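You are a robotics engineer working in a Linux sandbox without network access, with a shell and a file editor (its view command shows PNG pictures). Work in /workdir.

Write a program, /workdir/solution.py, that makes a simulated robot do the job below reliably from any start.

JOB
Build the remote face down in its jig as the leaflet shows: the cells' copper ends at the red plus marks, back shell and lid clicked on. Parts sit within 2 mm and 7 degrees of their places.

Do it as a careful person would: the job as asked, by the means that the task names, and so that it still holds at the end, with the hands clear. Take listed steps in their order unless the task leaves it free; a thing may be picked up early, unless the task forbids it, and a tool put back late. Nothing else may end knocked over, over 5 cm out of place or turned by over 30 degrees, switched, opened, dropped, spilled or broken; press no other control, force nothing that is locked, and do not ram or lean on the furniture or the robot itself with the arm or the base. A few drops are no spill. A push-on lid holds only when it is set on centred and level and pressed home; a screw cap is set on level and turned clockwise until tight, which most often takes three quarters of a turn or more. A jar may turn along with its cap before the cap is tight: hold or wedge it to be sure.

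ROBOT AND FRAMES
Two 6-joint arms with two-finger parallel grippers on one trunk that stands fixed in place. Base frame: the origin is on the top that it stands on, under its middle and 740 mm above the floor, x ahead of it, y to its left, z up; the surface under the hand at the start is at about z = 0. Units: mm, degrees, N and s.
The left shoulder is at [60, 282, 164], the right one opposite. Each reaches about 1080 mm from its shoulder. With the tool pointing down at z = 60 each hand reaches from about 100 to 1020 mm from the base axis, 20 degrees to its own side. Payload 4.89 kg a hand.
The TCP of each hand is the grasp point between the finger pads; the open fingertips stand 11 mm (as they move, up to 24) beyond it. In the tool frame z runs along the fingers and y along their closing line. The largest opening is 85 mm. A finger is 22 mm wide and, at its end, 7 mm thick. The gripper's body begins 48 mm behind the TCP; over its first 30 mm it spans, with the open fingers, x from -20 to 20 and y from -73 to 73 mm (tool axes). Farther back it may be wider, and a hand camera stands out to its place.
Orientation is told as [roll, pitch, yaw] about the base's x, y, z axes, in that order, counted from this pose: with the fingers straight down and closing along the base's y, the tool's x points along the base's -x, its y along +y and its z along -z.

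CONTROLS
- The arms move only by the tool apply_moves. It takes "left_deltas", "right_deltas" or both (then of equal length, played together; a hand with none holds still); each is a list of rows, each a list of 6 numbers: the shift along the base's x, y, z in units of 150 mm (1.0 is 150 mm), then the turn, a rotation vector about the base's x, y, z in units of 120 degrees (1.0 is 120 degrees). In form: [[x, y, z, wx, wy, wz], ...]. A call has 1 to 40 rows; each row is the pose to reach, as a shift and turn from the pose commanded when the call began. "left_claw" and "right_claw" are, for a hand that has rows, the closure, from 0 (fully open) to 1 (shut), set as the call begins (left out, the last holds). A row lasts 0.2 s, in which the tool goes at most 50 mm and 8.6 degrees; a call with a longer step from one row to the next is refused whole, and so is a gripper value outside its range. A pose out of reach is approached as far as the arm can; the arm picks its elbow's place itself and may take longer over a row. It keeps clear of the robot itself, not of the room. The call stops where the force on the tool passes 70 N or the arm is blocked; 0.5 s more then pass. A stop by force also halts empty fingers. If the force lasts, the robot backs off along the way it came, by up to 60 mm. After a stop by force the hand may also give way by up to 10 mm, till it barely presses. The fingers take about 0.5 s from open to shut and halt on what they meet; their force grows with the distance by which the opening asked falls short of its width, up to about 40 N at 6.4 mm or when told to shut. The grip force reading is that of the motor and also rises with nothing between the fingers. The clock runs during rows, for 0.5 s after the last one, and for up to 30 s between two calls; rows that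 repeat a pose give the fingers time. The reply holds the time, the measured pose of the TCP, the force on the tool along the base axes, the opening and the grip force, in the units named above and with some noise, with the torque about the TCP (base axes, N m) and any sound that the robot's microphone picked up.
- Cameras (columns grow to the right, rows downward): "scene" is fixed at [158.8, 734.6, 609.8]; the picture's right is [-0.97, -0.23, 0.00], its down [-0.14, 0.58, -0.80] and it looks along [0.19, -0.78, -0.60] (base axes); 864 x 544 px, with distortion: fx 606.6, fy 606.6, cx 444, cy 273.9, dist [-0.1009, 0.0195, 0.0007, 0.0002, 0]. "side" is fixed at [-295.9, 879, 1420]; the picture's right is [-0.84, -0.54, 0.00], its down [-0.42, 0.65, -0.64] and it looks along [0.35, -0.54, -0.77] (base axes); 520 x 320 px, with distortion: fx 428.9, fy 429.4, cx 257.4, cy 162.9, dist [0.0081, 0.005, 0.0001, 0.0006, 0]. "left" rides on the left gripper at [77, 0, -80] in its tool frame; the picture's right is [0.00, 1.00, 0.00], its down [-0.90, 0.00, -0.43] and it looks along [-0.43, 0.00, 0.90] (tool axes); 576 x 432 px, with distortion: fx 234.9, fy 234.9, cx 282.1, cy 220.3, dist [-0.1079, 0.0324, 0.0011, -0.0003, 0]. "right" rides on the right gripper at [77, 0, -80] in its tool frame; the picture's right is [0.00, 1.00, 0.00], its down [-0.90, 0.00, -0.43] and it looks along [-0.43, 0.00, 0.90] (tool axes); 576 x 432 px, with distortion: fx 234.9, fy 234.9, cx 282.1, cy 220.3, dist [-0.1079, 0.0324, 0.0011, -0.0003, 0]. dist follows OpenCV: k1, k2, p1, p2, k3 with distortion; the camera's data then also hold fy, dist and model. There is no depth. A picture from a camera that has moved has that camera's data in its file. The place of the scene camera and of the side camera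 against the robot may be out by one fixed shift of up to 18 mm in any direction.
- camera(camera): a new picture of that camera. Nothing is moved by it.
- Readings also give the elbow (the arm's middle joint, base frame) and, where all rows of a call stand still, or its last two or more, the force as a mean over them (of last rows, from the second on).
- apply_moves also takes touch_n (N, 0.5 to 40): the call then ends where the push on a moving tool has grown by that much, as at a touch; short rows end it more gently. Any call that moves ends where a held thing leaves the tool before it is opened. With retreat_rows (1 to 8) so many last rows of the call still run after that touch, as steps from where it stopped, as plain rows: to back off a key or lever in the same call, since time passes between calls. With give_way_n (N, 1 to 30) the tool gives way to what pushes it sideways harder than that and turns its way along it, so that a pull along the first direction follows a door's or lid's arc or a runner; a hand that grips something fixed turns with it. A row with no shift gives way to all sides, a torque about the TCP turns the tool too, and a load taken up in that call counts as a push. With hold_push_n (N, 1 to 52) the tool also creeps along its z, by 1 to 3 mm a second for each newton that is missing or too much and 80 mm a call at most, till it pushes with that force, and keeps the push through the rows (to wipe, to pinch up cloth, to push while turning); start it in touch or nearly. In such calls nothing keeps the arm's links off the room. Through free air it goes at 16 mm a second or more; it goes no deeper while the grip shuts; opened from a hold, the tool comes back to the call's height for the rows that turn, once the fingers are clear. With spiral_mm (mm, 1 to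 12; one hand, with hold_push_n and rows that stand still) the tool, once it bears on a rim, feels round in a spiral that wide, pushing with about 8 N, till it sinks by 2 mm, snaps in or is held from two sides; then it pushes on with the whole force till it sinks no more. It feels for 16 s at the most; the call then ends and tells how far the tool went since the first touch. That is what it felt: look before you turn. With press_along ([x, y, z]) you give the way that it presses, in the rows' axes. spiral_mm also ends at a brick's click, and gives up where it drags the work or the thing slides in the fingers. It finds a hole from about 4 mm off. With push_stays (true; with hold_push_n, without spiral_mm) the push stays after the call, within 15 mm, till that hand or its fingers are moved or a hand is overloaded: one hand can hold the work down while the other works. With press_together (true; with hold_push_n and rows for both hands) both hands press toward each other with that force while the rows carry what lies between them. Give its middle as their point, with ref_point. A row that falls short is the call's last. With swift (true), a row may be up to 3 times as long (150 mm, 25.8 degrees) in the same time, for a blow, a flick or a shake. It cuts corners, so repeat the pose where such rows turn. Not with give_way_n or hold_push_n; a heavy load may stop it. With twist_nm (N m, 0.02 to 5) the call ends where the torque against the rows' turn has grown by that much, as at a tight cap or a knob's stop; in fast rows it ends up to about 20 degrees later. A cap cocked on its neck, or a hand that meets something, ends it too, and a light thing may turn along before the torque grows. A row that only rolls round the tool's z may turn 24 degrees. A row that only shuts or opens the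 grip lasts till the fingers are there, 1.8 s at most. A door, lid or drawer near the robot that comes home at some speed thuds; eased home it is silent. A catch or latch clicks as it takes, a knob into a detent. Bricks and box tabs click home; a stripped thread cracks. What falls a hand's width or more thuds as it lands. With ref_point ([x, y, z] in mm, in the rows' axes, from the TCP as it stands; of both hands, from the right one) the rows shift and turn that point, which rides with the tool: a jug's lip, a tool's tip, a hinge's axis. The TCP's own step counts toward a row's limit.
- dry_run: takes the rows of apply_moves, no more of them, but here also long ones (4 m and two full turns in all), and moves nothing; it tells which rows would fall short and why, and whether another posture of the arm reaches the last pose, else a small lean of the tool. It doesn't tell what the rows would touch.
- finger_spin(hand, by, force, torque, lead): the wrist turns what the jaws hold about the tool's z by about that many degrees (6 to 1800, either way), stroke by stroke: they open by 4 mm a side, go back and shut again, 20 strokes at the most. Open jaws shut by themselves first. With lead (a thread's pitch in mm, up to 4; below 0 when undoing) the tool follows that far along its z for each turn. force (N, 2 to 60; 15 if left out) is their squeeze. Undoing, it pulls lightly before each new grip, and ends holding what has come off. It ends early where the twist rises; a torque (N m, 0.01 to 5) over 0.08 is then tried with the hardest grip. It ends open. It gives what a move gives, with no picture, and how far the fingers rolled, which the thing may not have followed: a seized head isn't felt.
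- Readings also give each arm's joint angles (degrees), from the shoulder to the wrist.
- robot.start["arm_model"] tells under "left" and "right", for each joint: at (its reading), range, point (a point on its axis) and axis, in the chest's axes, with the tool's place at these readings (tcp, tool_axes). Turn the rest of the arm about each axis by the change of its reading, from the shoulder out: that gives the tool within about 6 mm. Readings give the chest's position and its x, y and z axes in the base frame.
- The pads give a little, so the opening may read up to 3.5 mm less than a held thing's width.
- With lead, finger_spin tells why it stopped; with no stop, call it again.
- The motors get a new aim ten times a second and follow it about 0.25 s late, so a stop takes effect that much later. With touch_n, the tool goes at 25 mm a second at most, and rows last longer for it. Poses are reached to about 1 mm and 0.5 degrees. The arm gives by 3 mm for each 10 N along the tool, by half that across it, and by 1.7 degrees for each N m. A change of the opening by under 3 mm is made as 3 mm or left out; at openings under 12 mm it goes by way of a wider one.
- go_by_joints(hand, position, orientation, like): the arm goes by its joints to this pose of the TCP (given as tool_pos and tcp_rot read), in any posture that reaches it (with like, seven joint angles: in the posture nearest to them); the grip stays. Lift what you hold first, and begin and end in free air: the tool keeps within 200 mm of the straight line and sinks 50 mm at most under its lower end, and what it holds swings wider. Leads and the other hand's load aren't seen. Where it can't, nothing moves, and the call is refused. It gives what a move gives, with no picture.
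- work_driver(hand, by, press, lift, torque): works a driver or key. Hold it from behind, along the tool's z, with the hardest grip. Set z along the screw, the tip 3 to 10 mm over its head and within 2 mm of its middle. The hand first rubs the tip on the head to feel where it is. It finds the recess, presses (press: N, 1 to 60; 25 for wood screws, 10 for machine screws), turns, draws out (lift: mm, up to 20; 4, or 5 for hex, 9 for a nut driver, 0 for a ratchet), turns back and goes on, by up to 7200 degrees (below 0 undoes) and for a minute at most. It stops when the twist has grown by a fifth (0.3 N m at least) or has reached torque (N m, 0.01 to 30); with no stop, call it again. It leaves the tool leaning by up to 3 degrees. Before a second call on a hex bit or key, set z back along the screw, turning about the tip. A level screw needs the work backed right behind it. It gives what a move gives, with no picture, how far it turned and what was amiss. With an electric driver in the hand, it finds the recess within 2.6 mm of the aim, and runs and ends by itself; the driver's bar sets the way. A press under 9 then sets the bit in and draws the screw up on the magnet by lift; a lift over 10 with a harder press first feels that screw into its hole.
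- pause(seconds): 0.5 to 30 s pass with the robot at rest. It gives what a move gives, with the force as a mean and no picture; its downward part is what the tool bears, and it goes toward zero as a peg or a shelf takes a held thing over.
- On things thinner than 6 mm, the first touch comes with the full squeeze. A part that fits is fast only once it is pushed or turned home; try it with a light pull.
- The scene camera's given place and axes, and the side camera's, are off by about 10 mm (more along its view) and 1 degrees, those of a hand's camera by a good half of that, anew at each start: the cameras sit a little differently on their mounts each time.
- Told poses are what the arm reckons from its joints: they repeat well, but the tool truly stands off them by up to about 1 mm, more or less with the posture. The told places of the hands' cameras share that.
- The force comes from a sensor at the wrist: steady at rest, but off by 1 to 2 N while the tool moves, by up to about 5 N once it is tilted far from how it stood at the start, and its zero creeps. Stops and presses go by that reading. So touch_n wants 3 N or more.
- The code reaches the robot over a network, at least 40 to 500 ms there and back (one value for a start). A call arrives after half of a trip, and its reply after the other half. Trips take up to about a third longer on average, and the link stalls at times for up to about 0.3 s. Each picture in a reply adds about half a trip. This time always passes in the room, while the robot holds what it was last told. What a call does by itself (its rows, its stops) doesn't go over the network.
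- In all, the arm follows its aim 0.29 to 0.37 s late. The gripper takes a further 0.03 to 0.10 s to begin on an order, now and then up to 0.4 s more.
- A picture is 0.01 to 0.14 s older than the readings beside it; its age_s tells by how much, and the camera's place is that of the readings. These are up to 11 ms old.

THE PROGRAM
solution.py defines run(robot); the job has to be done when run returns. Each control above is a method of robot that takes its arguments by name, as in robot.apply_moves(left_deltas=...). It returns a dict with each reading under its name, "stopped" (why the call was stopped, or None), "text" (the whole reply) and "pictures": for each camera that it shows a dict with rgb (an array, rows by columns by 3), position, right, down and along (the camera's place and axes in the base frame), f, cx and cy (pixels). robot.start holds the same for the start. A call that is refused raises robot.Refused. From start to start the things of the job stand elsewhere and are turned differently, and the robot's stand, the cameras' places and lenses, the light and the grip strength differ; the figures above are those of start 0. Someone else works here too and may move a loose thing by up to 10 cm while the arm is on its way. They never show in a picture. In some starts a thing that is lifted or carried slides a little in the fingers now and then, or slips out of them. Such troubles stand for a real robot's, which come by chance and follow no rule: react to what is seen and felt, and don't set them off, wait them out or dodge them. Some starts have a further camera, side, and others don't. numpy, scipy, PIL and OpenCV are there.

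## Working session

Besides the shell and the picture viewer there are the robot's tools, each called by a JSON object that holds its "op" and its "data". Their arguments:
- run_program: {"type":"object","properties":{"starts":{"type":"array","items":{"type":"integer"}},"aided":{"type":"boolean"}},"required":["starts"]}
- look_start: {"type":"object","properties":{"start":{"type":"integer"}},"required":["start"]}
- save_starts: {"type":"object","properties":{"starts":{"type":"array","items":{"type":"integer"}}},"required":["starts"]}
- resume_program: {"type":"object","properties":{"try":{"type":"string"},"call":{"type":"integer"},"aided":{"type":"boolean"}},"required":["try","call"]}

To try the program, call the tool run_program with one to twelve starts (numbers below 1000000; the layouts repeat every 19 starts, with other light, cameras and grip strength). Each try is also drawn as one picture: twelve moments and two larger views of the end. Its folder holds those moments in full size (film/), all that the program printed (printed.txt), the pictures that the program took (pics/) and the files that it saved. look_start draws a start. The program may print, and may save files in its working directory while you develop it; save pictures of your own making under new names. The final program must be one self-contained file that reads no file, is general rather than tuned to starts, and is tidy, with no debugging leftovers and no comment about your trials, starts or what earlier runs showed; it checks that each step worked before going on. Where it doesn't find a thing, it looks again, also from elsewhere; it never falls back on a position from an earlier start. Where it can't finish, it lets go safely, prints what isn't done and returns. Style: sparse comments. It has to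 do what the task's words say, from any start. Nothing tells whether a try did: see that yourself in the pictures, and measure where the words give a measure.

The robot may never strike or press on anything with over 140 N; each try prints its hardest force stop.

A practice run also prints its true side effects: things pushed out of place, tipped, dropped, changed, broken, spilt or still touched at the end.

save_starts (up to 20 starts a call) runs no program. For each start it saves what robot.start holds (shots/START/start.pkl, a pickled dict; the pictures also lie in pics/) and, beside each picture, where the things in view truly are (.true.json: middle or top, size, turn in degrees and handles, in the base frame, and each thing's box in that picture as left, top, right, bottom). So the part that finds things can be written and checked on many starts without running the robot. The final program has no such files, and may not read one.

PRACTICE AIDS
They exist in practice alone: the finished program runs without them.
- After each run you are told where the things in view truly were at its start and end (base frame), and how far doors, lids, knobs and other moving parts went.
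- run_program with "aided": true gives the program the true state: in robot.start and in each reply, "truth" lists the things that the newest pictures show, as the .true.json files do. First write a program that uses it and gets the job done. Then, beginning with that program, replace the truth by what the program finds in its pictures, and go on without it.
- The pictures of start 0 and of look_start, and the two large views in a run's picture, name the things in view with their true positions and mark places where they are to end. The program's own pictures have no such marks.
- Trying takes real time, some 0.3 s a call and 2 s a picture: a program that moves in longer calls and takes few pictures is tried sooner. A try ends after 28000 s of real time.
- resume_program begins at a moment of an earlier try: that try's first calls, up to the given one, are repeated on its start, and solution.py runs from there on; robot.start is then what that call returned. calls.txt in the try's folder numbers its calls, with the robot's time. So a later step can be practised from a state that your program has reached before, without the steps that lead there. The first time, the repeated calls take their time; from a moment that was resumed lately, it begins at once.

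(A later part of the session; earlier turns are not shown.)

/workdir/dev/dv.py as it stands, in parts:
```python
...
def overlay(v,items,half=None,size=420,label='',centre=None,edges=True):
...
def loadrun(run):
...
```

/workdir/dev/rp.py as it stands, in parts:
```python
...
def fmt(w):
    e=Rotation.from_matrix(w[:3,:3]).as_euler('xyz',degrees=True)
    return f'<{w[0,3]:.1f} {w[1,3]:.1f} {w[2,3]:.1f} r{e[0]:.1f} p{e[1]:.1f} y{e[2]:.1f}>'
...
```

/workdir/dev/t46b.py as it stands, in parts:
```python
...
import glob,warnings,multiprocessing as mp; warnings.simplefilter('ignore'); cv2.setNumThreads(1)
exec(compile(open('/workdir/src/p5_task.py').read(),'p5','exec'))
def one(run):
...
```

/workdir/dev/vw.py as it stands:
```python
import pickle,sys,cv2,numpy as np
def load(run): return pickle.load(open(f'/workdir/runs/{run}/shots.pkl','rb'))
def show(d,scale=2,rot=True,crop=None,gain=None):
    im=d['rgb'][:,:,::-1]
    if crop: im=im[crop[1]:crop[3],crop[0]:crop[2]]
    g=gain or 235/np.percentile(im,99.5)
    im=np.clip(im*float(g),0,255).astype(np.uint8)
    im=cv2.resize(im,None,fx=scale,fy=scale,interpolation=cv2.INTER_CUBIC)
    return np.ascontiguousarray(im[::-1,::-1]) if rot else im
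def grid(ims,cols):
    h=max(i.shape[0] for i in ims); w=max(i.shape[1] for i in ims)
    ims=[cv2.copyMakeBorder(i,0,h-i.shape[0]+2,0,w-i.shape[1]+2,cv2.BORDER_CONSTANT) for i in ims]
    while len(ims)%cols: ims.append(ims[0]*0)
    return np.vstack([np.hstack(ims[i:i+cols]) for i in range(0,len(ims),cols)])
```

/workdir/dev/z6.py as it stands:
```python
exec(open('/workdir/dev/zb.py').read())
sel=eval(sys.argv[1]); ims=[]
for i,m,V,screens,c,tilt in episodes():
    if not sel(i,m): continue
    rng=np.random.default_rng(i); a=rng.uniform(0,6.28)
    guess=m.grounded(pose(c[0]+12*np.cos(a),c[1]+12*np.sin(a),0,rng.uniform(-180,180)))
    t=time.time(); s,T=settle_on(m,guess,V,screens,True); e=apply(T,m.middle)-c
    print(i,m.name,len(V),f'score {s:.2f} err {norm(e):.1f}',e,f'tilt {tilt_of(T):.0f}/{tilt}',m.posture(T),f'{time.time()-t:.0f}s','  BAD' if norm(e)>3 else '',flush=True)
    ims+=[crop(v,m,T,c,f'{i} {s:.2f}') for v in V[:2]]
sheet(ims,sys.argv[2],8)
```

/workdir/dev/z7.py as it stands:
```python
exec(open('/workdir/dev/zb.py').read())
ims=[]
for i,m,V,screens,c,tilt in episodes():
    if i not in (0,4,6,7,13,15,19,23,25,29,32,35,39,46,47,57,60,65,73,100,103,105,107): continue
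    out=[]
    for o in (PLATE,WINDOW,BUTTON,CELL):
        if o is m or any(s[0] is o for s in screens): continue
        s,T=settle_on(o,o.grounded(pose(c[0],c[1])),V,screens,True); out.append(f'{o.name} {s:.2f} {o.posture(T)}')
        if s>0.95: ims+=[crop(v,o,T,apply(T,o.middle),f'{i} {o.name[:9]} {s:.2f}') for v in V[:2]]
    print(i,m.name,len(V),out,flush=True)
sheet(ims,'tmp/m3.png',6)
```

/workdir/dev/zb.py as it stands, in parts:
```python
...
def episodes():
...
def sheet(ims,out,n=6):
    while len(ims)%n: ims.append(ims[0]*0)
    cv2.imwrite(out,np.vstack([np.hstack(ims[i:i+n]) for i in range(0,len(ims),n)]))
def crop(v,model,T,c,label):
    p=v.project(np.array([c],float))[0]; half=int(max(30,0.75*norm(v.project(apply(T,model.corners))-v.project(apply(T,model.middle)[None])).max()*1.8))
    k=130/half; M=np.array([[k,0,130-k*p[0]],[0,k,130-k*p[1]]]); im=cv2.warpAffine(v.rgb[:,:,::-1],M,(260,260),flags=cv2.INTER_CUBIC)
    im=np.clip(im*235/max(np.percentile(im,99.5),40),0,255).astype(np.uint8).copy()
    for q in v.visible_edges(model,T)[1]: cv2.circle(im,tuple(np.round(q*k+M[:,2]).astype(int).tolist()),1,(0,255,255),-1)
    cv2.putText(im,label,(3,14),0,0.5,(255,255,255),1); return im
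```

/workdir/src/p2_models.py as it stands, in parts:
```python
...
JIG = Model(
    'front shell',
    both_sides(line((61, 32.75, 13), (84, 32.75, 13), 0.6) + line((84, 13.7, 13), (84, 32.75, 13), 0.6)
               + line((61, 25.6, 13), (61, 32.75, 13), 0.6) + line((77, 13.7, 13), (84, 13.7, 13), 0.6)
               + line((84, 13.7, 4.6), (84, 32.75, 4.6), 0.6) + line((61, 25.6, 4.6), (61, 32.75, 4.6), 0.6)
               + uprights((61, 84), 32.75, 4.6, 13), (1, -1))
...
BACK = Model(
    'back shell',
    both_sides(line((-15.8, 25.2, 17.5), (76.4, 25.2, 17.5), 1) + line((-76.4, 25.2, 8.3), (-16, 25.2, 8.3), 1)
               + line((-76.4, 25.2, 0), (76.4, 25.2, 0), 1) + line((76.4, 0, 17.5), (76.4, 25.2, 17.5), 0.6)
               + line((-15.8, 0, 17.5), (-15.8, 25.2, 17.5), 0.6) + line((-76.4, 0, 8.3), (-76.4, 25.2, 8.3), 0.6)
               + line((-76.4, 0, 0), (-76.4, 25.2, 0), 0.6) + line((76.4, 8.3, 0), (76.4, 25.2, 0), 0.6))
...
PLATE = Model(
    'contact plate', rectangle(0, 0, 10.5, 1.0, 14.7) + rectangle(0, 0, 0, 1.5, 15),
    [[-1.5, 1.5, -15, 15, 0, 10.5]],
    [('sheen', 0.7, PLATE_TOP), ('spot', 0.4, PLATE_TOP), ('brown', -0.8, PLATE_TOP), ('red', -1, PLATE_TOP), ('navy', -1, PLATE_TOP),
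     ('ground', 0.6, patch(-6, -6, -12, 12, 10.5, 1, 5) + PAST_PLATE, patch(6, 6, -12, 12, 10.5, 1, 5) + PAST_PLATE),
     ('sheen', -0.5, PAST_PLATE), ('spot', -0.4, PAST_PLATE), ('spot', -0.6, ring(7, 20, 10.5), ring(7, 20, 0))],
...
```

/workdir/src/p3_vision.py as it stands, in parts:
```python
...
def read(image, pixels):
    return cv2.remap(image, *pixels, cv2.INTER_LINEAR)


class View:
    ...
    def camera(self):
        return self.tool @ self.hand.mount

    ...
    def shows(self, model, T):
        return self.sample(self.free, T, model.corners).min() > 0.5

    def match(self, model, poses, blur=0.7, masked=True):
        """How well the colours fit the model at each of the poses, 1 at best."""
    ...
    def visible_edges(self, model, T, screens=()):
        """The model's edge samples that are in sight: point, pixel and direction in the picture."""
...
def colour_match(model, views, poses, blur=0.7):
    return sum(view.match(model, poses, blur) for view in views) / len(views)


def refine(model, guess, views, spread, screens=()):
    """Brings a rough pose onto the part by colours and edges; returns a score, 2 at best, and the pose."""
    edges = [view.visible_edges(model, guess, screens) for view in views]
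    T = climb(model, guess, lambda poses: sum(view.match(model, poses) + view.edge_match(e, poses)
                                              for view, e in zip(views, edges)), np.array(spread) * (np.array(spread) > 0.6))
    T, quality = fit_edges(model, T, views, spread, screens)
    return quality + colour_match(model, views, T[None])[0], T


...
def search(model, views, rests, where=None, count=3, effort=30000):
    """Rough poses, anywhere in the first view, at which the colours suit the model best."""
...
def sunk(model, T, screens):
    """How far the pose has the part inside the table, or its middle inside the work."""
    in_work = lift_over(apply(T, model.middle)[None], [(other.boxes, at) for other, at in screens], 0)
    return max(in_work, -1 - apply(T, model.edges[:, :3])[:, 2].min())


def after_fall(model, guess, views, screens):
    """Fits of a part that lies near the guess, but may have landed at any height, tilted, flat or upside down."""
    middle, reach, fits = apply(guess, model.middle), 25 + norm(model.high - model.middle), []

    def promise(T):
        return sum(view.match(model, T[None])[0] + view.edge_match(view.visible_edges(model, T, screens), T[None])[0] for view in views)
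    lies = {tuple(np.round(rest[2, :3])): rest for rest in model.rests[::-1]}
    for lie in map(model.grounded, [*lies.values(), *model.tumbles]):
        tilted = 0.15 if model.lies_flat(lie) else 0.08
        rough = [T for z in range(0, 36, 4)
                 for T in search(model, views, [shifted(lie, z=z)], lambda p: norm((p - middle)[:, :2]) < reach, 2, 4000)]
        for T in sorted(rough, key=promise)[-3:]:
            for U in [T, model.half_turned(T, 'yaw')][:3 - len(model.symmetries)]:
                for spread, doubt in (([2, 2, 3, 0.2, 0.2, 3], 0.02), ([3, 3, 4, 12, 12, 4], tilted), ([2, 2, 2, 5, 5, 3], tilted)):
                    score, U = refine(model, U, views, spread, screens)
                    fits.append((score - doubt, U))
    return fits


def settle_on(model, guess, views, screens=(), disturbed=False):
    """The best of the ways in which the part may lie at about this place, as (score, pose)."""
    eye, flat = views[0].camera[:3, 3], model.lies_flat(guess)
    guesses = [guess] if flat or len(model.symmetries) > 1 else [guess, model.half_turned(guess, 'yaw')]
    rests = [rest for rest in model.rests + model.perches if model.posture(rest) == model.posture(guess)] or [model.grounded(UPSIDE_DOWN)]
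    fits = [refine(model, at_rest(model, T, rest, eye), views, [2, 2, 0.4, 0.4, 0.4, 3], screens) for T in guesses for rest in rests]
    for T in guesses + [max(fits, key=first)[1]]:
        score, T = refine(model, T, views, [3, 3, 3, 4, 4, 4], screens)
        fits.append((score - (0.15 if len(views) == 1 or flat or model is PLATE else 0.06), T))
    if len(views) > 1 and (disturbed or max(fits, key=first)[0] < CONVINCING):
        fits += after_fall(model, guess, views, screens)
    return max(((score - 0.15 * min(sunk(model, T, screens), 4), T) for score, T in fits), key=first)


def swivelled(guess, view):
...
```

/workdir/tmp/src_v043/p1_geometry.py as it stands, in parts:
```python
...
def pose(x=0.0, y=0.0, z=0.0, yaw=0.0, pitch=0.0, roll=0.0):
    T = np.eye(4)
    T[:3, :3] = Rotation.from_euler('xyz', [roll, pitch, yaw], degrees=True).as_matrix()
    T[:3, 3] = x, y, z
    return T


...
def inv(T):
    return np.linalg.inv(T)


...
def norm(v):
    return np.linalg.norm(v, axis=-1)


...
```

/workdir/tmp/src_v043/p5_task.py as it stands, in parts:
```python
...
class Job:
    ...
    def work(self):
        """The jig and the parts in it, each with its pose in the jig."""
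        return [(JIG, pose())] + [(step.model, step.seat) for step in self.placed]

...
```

View /workdir/tmp/m.png

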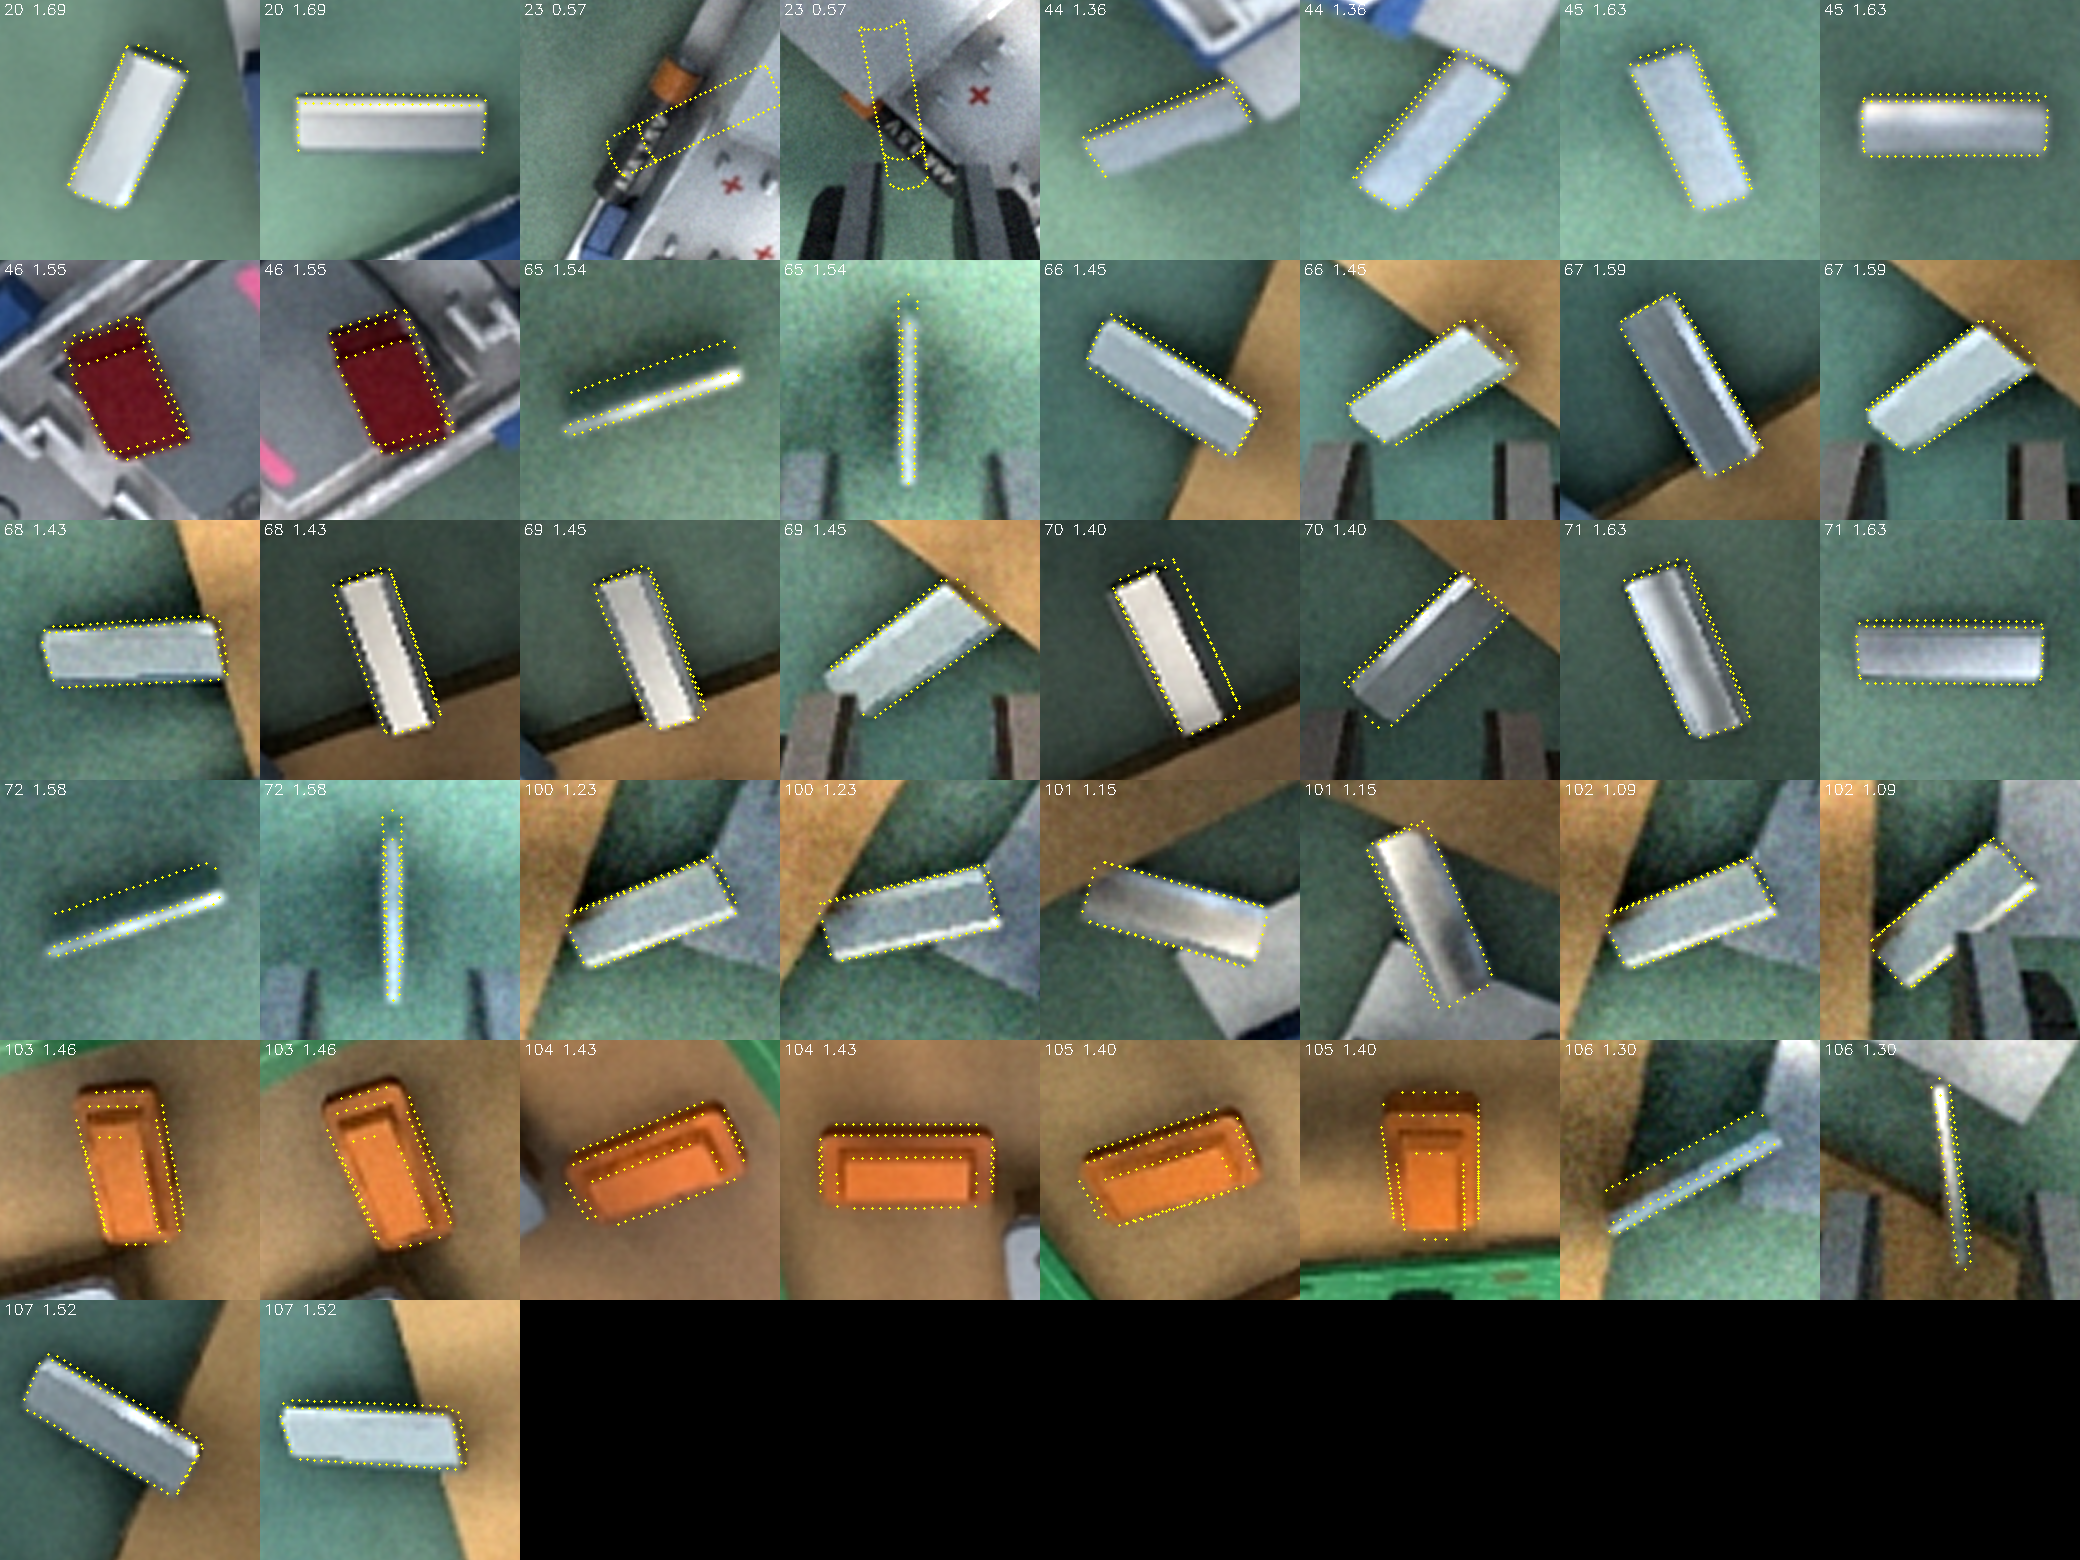

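View /workdir/tmp/m3.png

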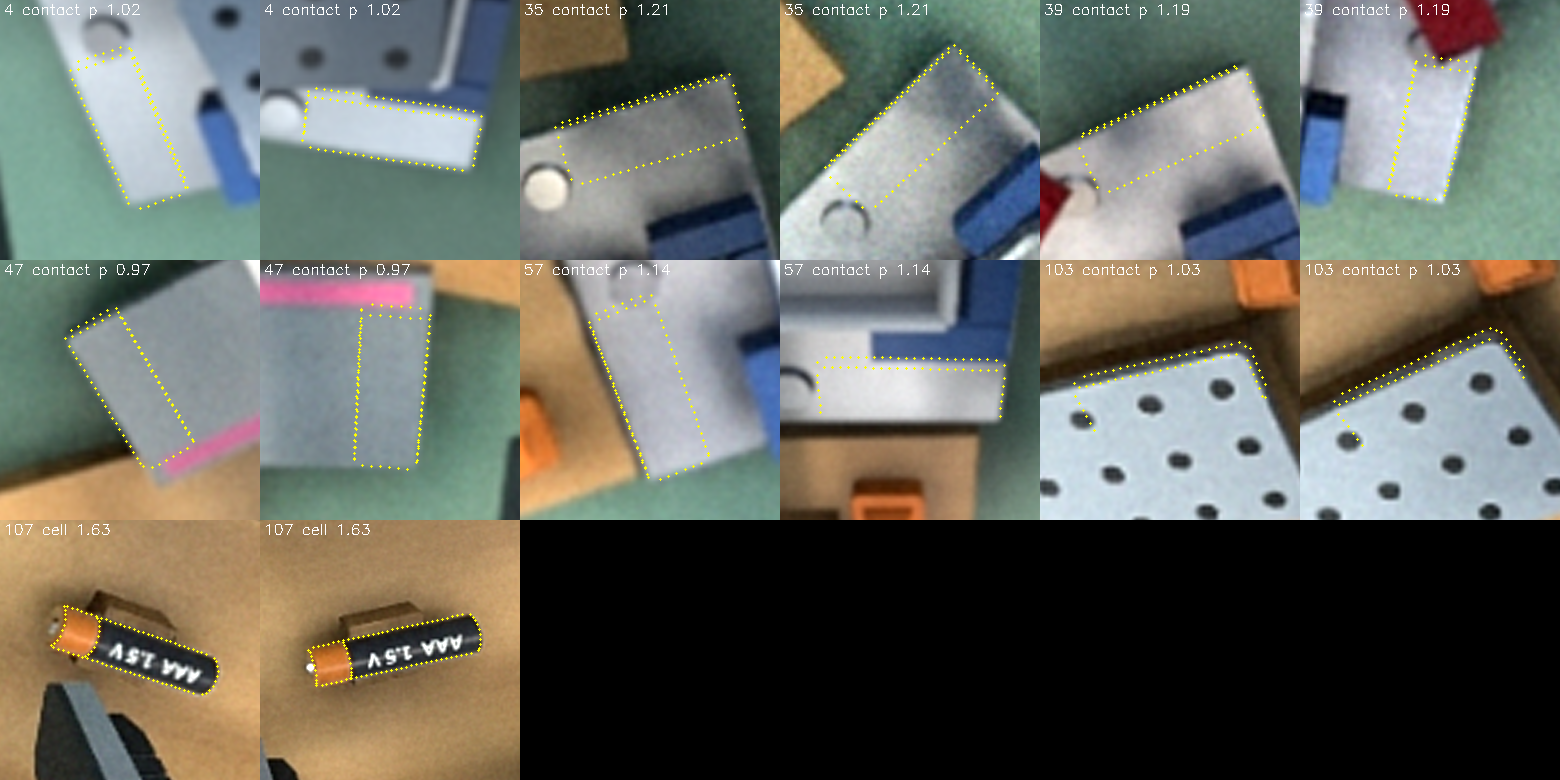

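```bash
cd /workdir; tail -n +28 tmp/z6b.txt
```

```text
35 red window 3 score 1.44 err 1.6 [ 0.04  1.02 -1.17] tilt 17/19 upright 9s 
38 power button 3 score 1.66 err 1.2 [ 0.37  0.08 -1.19] tilt 11/13 upright 3s 
```

```bash
cd /workdir; cat > dev/z8.py <<'E'
import sys; sys.path.insert(0,'/workdir/dev')
from dv import *
ims=[]
for run,c,lo in (('037_start1901',(274,-6,23),384),('037_start1906',(263,24,13),411)):
    V,D=loadrun(run); k=0
    for v in V:
        if v.s['call']>=lo and norm(v.camera[:3,3]-c)<215 and v.shows(PLATE,pose(*c)) and k<8:
            k+=1; ims.append(overlay(v,[(PLATE,pose(*c))],45,400,f"{v.s['call']} {v.tag} {v.hand.name}",(0,0,0),edges=False))
cv2.imwrite('/workdir/tmp/m.png',grid(ims,4))
E
python dev/z8.py; tail -n +30 tmp/z6b.txt
```

```text
39 red window 3 score 1.54 err 0.6 [0.03 0.51 0.31] tilt 90/78 flat 7s 
40 red window 3 score 1.35 err 1.1 [-0.44  1.04  0.06] tilt 66/74 flat 7s 
41 red window 2 score 1.70 err 0.9 [0.17 0.58 0.71] tilt 90/90 flat 5s 
47 display 2 score 1.56 err 0.8 [ 0.59 -0.49  0.32] tilt 5/5 upright 3s 
48 display 3 score 1.41 err 1.4 [ 0.58 -1.1   0.67] tilt 0/4 upright 4s 
49 display 2 score 1.55 err 1.2 [ 1.07 -0.29  0.52] tilt 10/10 upright 3s 
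50 red window 2 score 1.79 err 1.1 [ 0.73 -0.43  0.74] tilt 0/0 upright 7s 
53 display 2 score 1.51 err 1.1 [-1.1   0.08  0.19] tilt 0/0 upright 3s 
54 power button 2 score 1.72 err 1.3 [-0.76  0.22 -1.08] tilt 0/0 upright 3s 
```

View /workdir/tmp/m.png

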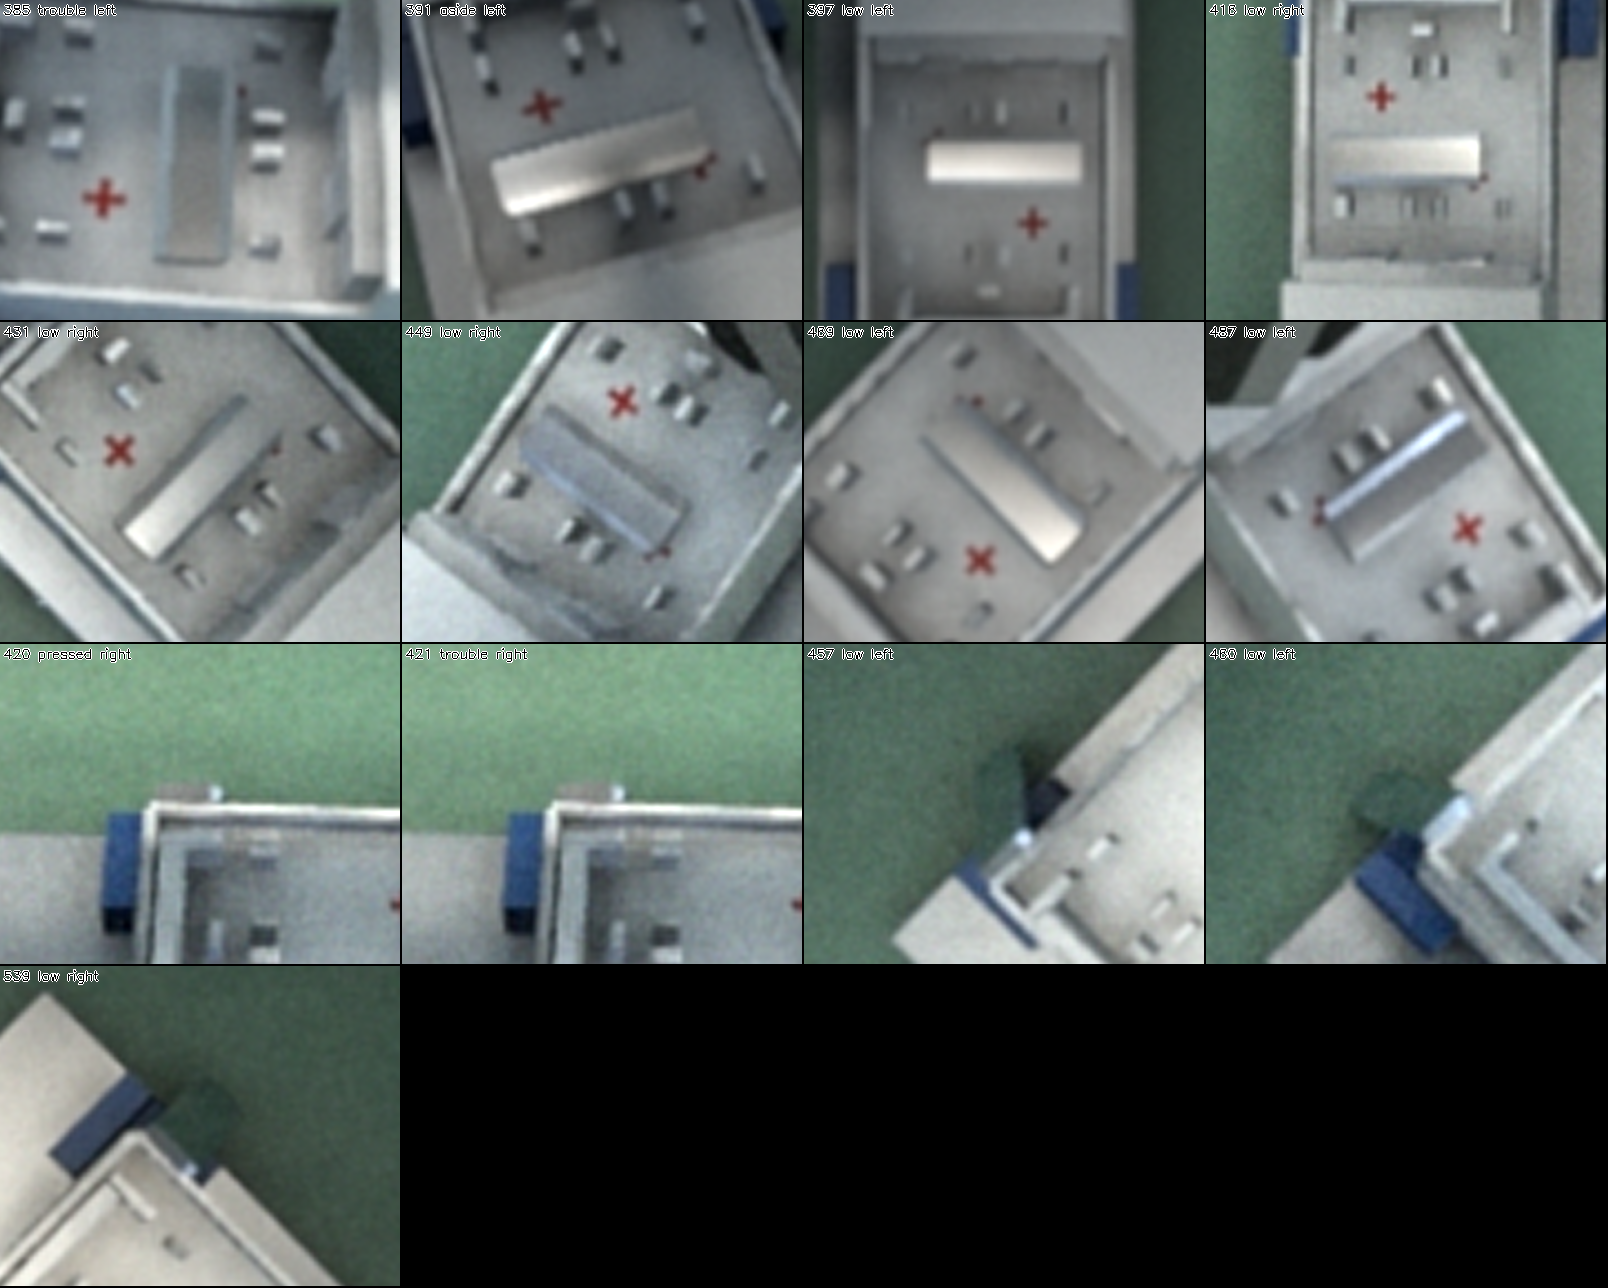

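```bash
cd /workdir; python - <<'E'
def sub(f,a,b):
    s=open(f).read(); assert s.count(a)==1,(f,a,s.count(a)); open(f,'w').write(s.replace(a,b))
v='src/p3_vision.py'; t='src/p5_task.py'
sub(v,"""    return quality + colour_match(model, views, T[None])[0], T
""","""    in_sight = [0.1 + len(e[0]) / (1 + len(view.visible_edges(model, guess)[0])) if screens else 1 for view, e in zip(views, edges)]
    return quality + np.average([view.match(model, T[None])[0] for view in views], weights=in_sight), T
""")
sub(v,'''def after_fall(''','''def borrowed(model, T, view, screens):
    """The share of the part's edges that fall on edges of the work."""
    _, pixel, tangent = view.visible_edges(model, T, screens)
    _, known, along = (np.vstack(column) for column in zip(*(view.visible_edges(other, at) for other, at in screens if other in (JIG, BACK))))
    offset = pixel[:, None] - known
    same = (abs(tangent @ along.T) > 0.97) & (norm(offset) < 9) & (abs((offset * along[:, ::-1] * [1, -1]).sum(2)) < 2.5)
    return same.any(1).sum() / max(1, len(pixel))


def after_fall(''')
sub(v,"""        fits += after_fall(model, guess, views, screens)
""","""        fits += after_fall(model, guess, views, screens)
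        if model is PLATE and screens:
            fits = [(score - 0.6 * np.mean([borrowed(model, T, view, screens) for view in views]), T) for score, T in fits]
""")
sub(v,"min(sunk(model, T, screens), 4)","min(sunk(model, T, screens), 5)")
E
sed -i 's/for o in (PLATE,WINDOW,BUTTON,CELL)/for o in (PLATE,)/; s/if i not in (0,4,6,7,13,15,19,23,25,29,32,35,39,46,47,57,60,65,73,100,103,105,107)/if i not in (0,4,15,19,35,39,57,29,37,42)/' dev/z7.py
(OMP_NUM_THREADS=1 python dev/z7.py > tmp/z7.txt &) ; OMP_NUM_THREADS=1 timeout 560 python dev/z6.py "lambda i,m: i in (23,44,100,101,102,106)" tmp/m.png; sleep 15; cat tmp/z7.txt;  tail -n +39 tmp/z6b.txt
```

```text
23 cell 3 score 0.59 err 15.5 [ -5.95 -11.14   8.98] tilt 0/10 upright 4s   BAD
44 contact plate 3 score 1.27 err 1.1 [ 0.73  0.2  -0.8 ] tilt 90/90 flat 8s 
100 contact plate 3 score 1.23 err 1.2 [ 1.09  0.13 -0.53] tilt 70/90 flat 6s 
101 contact plate 3 score 1.15 err 0.9 [-0.38  0.63  0.57] tilt 65/90 flat 5s 
102 contact plate 2 score 1.09 err 1.5 [ 1.34  0.09 -0.74] tilt 68/90 flat 4s 
106 contact plate 3 score 1.30 err 0.8 [ 0.59 -0.46 -0.08] tilt 6/7 upright 6s 
0 display 2 ['contact plate 0.70 upright']
4 key mat 2 ['contact plate 0.69 flat']
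15 power button 2 ['contact plate 0.84 flat']
19 back shell 2 ['contact plate 0.65 flat']
29 back shell 3 ['contact plate 0.68 flat']
35 red window 3 ['contact plate 0.85 flat']
37 back shell 2 ['contact plate 0.83 flat']
39 red window 3 ['contact plate 0.72 flat']
42 back shell 2 ['contact plate 0.71 flat']
57 power button 2 ['contact plate 0.65 flat']
55 key mat 2 score 1.64 err 0.5 [-0.14  0.26 -0.41] tilt 0/0 upright 2s 
56 red window 2 score 1.60 err 1.3 [-0.07 -0.02 -1.32] tilt 0/0 upright 7s 
57 power button 2 score 1.37 err 1.3 [-0.24  1.22  0.44] tilt 180/180 overturned 3s 
58 power button 3 score 1.52 err 0.8 [0.37 0.58 0.33] tilt 180/180 overturned 5s 
59 power button 3 score 1.08 err 3.4 [-3.04  1.06 -1.  ] tilt 90/90 upright 5s   BAD
60 power button 3 score 1.49 err 1.2 [0.43 0.5  1.01] tilt 180/180 overturned 5s 
61 power button 3 score 1.51 err 0.9 [0.53 0.01 0.75] tilt 180/180 overturned 3s 
62 power button 2 score 1.77 err 1.3 [ 0.59  0.77 -0.91] tilt 0/0 upright 2s 
73 cell 2 score 1.28 err 0.5 [-0.2  -0.2   0.38] tilt 0/11 upright 2s 
74 battery lid 2 score 1.74 err 0.5 [-0.48  0.1   0.16] tilt 0/0 upright 10s Traceback (most recent call last):
  File "/workdir/dev/z7.py", line 11, in <module>
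    sheet(ims,'tmp/m3.png',6)
    ~~~~~^^^^^^^^^^^^^^^^^^^^
  File "<string>", line 25, in sheet
    return _nx.concatenate(arrs, 0, dtype=dtype, casting=casting)
           ~~~~~~~~~~~~~~~^^^^^^^^^^^^^^^^^^^^^^^^^^^^^^^^^^^^^^^
ValueError: need at least one array to concatenate
```

```bash
cd /workdir; cat > dev/z9.py <<'E'
exec(open('/workdir/dev/zb.py').read())
for i,m,V,screens,c,tilt in episodes():
    if i!=23: continue
    T=pose(311,-8,9.7,-92)
    print([v.match(m,T[None]) for v in V],[len(v.visible_edges(m,T,screens)[0]) for v in V],[len(v.visible_edges(m,T)[0]) for v in V])
    s,U=refine(m,T,V,[2,2,3,0.2,0.2,3],screens); print(s,fmt(U),sunk(m,U,screens), fmt(inv(screens[0][1])@U))
    for z in range(0,36,8):
        print(z,[fmt(U) for U in search(m,V,[pose(z=5+z)],lambda p:norm((p-c)[:,:2])<47,2,4000)])
    print([ (round(s,2),fmt(U)) for s,U in sorted(after_fall(m,T,V,screens),key=first)[-4:]])
    sheet([crop(v,m,T,c,'') for v in V],'tmp/m.png',3)
    break
E
python dev/z9.py
```

```text
[array([0.71], dtype=float32), array([0.31], dtype=float32), array([0.09], dtype=float32)] [89, 38, 0] [89, 78, 37]
1.3200930865967404 <311.9 -7.5 9.9 r-0.0 p0.0 y-92.3> 0.0 <-37.4 33.2 9.5 r0.0 p0.0 y-2.4>
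0 ['<297.3 -29.6 5.0 r0.0 p0.0 y34.5>', '<296.1 -14.2 5.0 r0.0 p0.0 y-21.0>']
8 ['<296.9 -17.4 13.0 r0.0 p0.0 y-21.3>', '<298.8 -32.7 13.0 r0.0 p0.0 y34.1>']
16 ['<297.4 -20.5 21.0 r0.0 p0.0 y-22.0>', '<300.0 -37.0 21.0 r0.0 p0.0 y36.3>']
24 ['<300.8 -35.5 29.0 r0.0 p0.0 y17.8>', '<302.7 -18.2 29.0 r0.0 p0.0 y-38.9>']
32 ['<301.5 -36.6 37.0 r0.0 p0.0 y10.3>', '<306.7 -21.5 37.0 r0.0 p0.0 y-44.1>']
[(np.float64(0.91), '<299.0 -32.2 9.3 r-12.0 p-2.5 y46.4>'), (np.float64(0.92), '<298.6 -31.3 8.2 r-14.5 p-5.4 y43.3>'), (np.float64(0.94), '<296.9 -14.8 7.9 r4.2 p1.2 y-25.5>'), (np.float64(0.98), '<296.5 -16.2 7.8 r0.0 p0.0 y-21.7>')]
```

View /workdir/tmp/m.png

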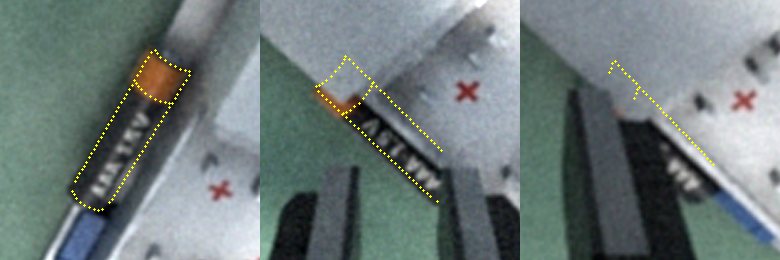

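```bash
cd /workdir; ls; ls src dev; wc -l src/*; cat build.sh; cat dev/final.py
```

```text
__pycache__
build.sh
dev
pics
runs
shots
solution.py
src
start0
tmp
dev:
XL.pkl
aid.py
ba.py
back.pkl
bench.py
chk.py
dv.py
e1.py
e2.py
e3.py
e4.py
e5.py
final.py
geo0.py
jig.pkl
jig2.pkl
ld.py
lg.sh
lib0.py
ls.py
m_back.py
m_jig.py
mkb.py
mock.py
mon.sh
mt.py
res.py
rp.py
rs.sh
sh.py
st.py
sub.py
sum.sh
sv.py
t1.py
t10.py
t11.py
t12.py
t13.py
t14.py
t15.py
t16.py
t17.py
t18.py
t19.py
t2.py
t20.py
t21.py
t22.py
t23.py
t24.py
t25.py
t26.py
t27.py
t28.py
t29.py
t3.py
t30.py
t31.py
t32.py
t33.py
t34.py
t35.py
t36.py
t37.py
t38.py
t39.py
t4.py
t40.py
t41.py
t42.py
t43.py
t44.py
t45.py
t46.py
t46b.py
t47.py
t48.py
t49.py
t5.py
t6.py
t7.py
t8.py
t9.py
tr.sh
unused.py
vw.py
x1.py
x2.py
x3.py
x4.py
x5.py
x6.py
x7.py
x8.py
x9.py
xa.py
xb.py
y1.py
y2.py
y3.py
y4.py
y5.py
y6.py
z1.py
z2.py
z3.py
z4.py
z5.py
z6.py
z7.py
z8.py
z9.py
zb.py

src:
p1_geometry.py
p2_models.py
p3_vision.py
p4_motion.py
p5_task.py
  153 src/p1_geometry.py
  260 src/p2_models.py
  447 src/p3_vision.py
  313 src/p4_motion.py
  707 src/p5_task.py
 1880 total
#!/bin/bash
# usage: build.sh [dev file]
cd /workdir; cat src/p[1-5]_*.py $1 > solution.py; python -m py_compile solution.py
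"""writes the final solution.py from src"""
import glob,re
s=''.join(open(f).read() for f in sorted(glob.glob('/workdir/src/p[1-5]_*.py')))
def once(a,b):
    global s
    assert s.count(a)==1,a
    s=s.replace(a,b)
once("def note(*words):\n    pass\n\n\n","")
once("    def look(self, tag):\n        return self.hand.look()\n\n","")
once("                self.look('trouble')\n","")
once("for step in STEPS[len(self.placed):]:\n            note","for step in STEPS:\n            note")
s=re.sub(r"(?m)^ *note\(.*\n","",s)
s=re.sub(r"self\.look\('\w+'\)","self.hand.look()",s)
assert 'note' not in re.sub(r'""".*?"""','',s,flags=re.S) and 'self.look(' not in s
open('/workdir/solution.py','w').write(s)
compile(s,'solution.py','exec'); print(len(s.splitlines()),'lines, longest',max(map(len,s.splitlines())))
```

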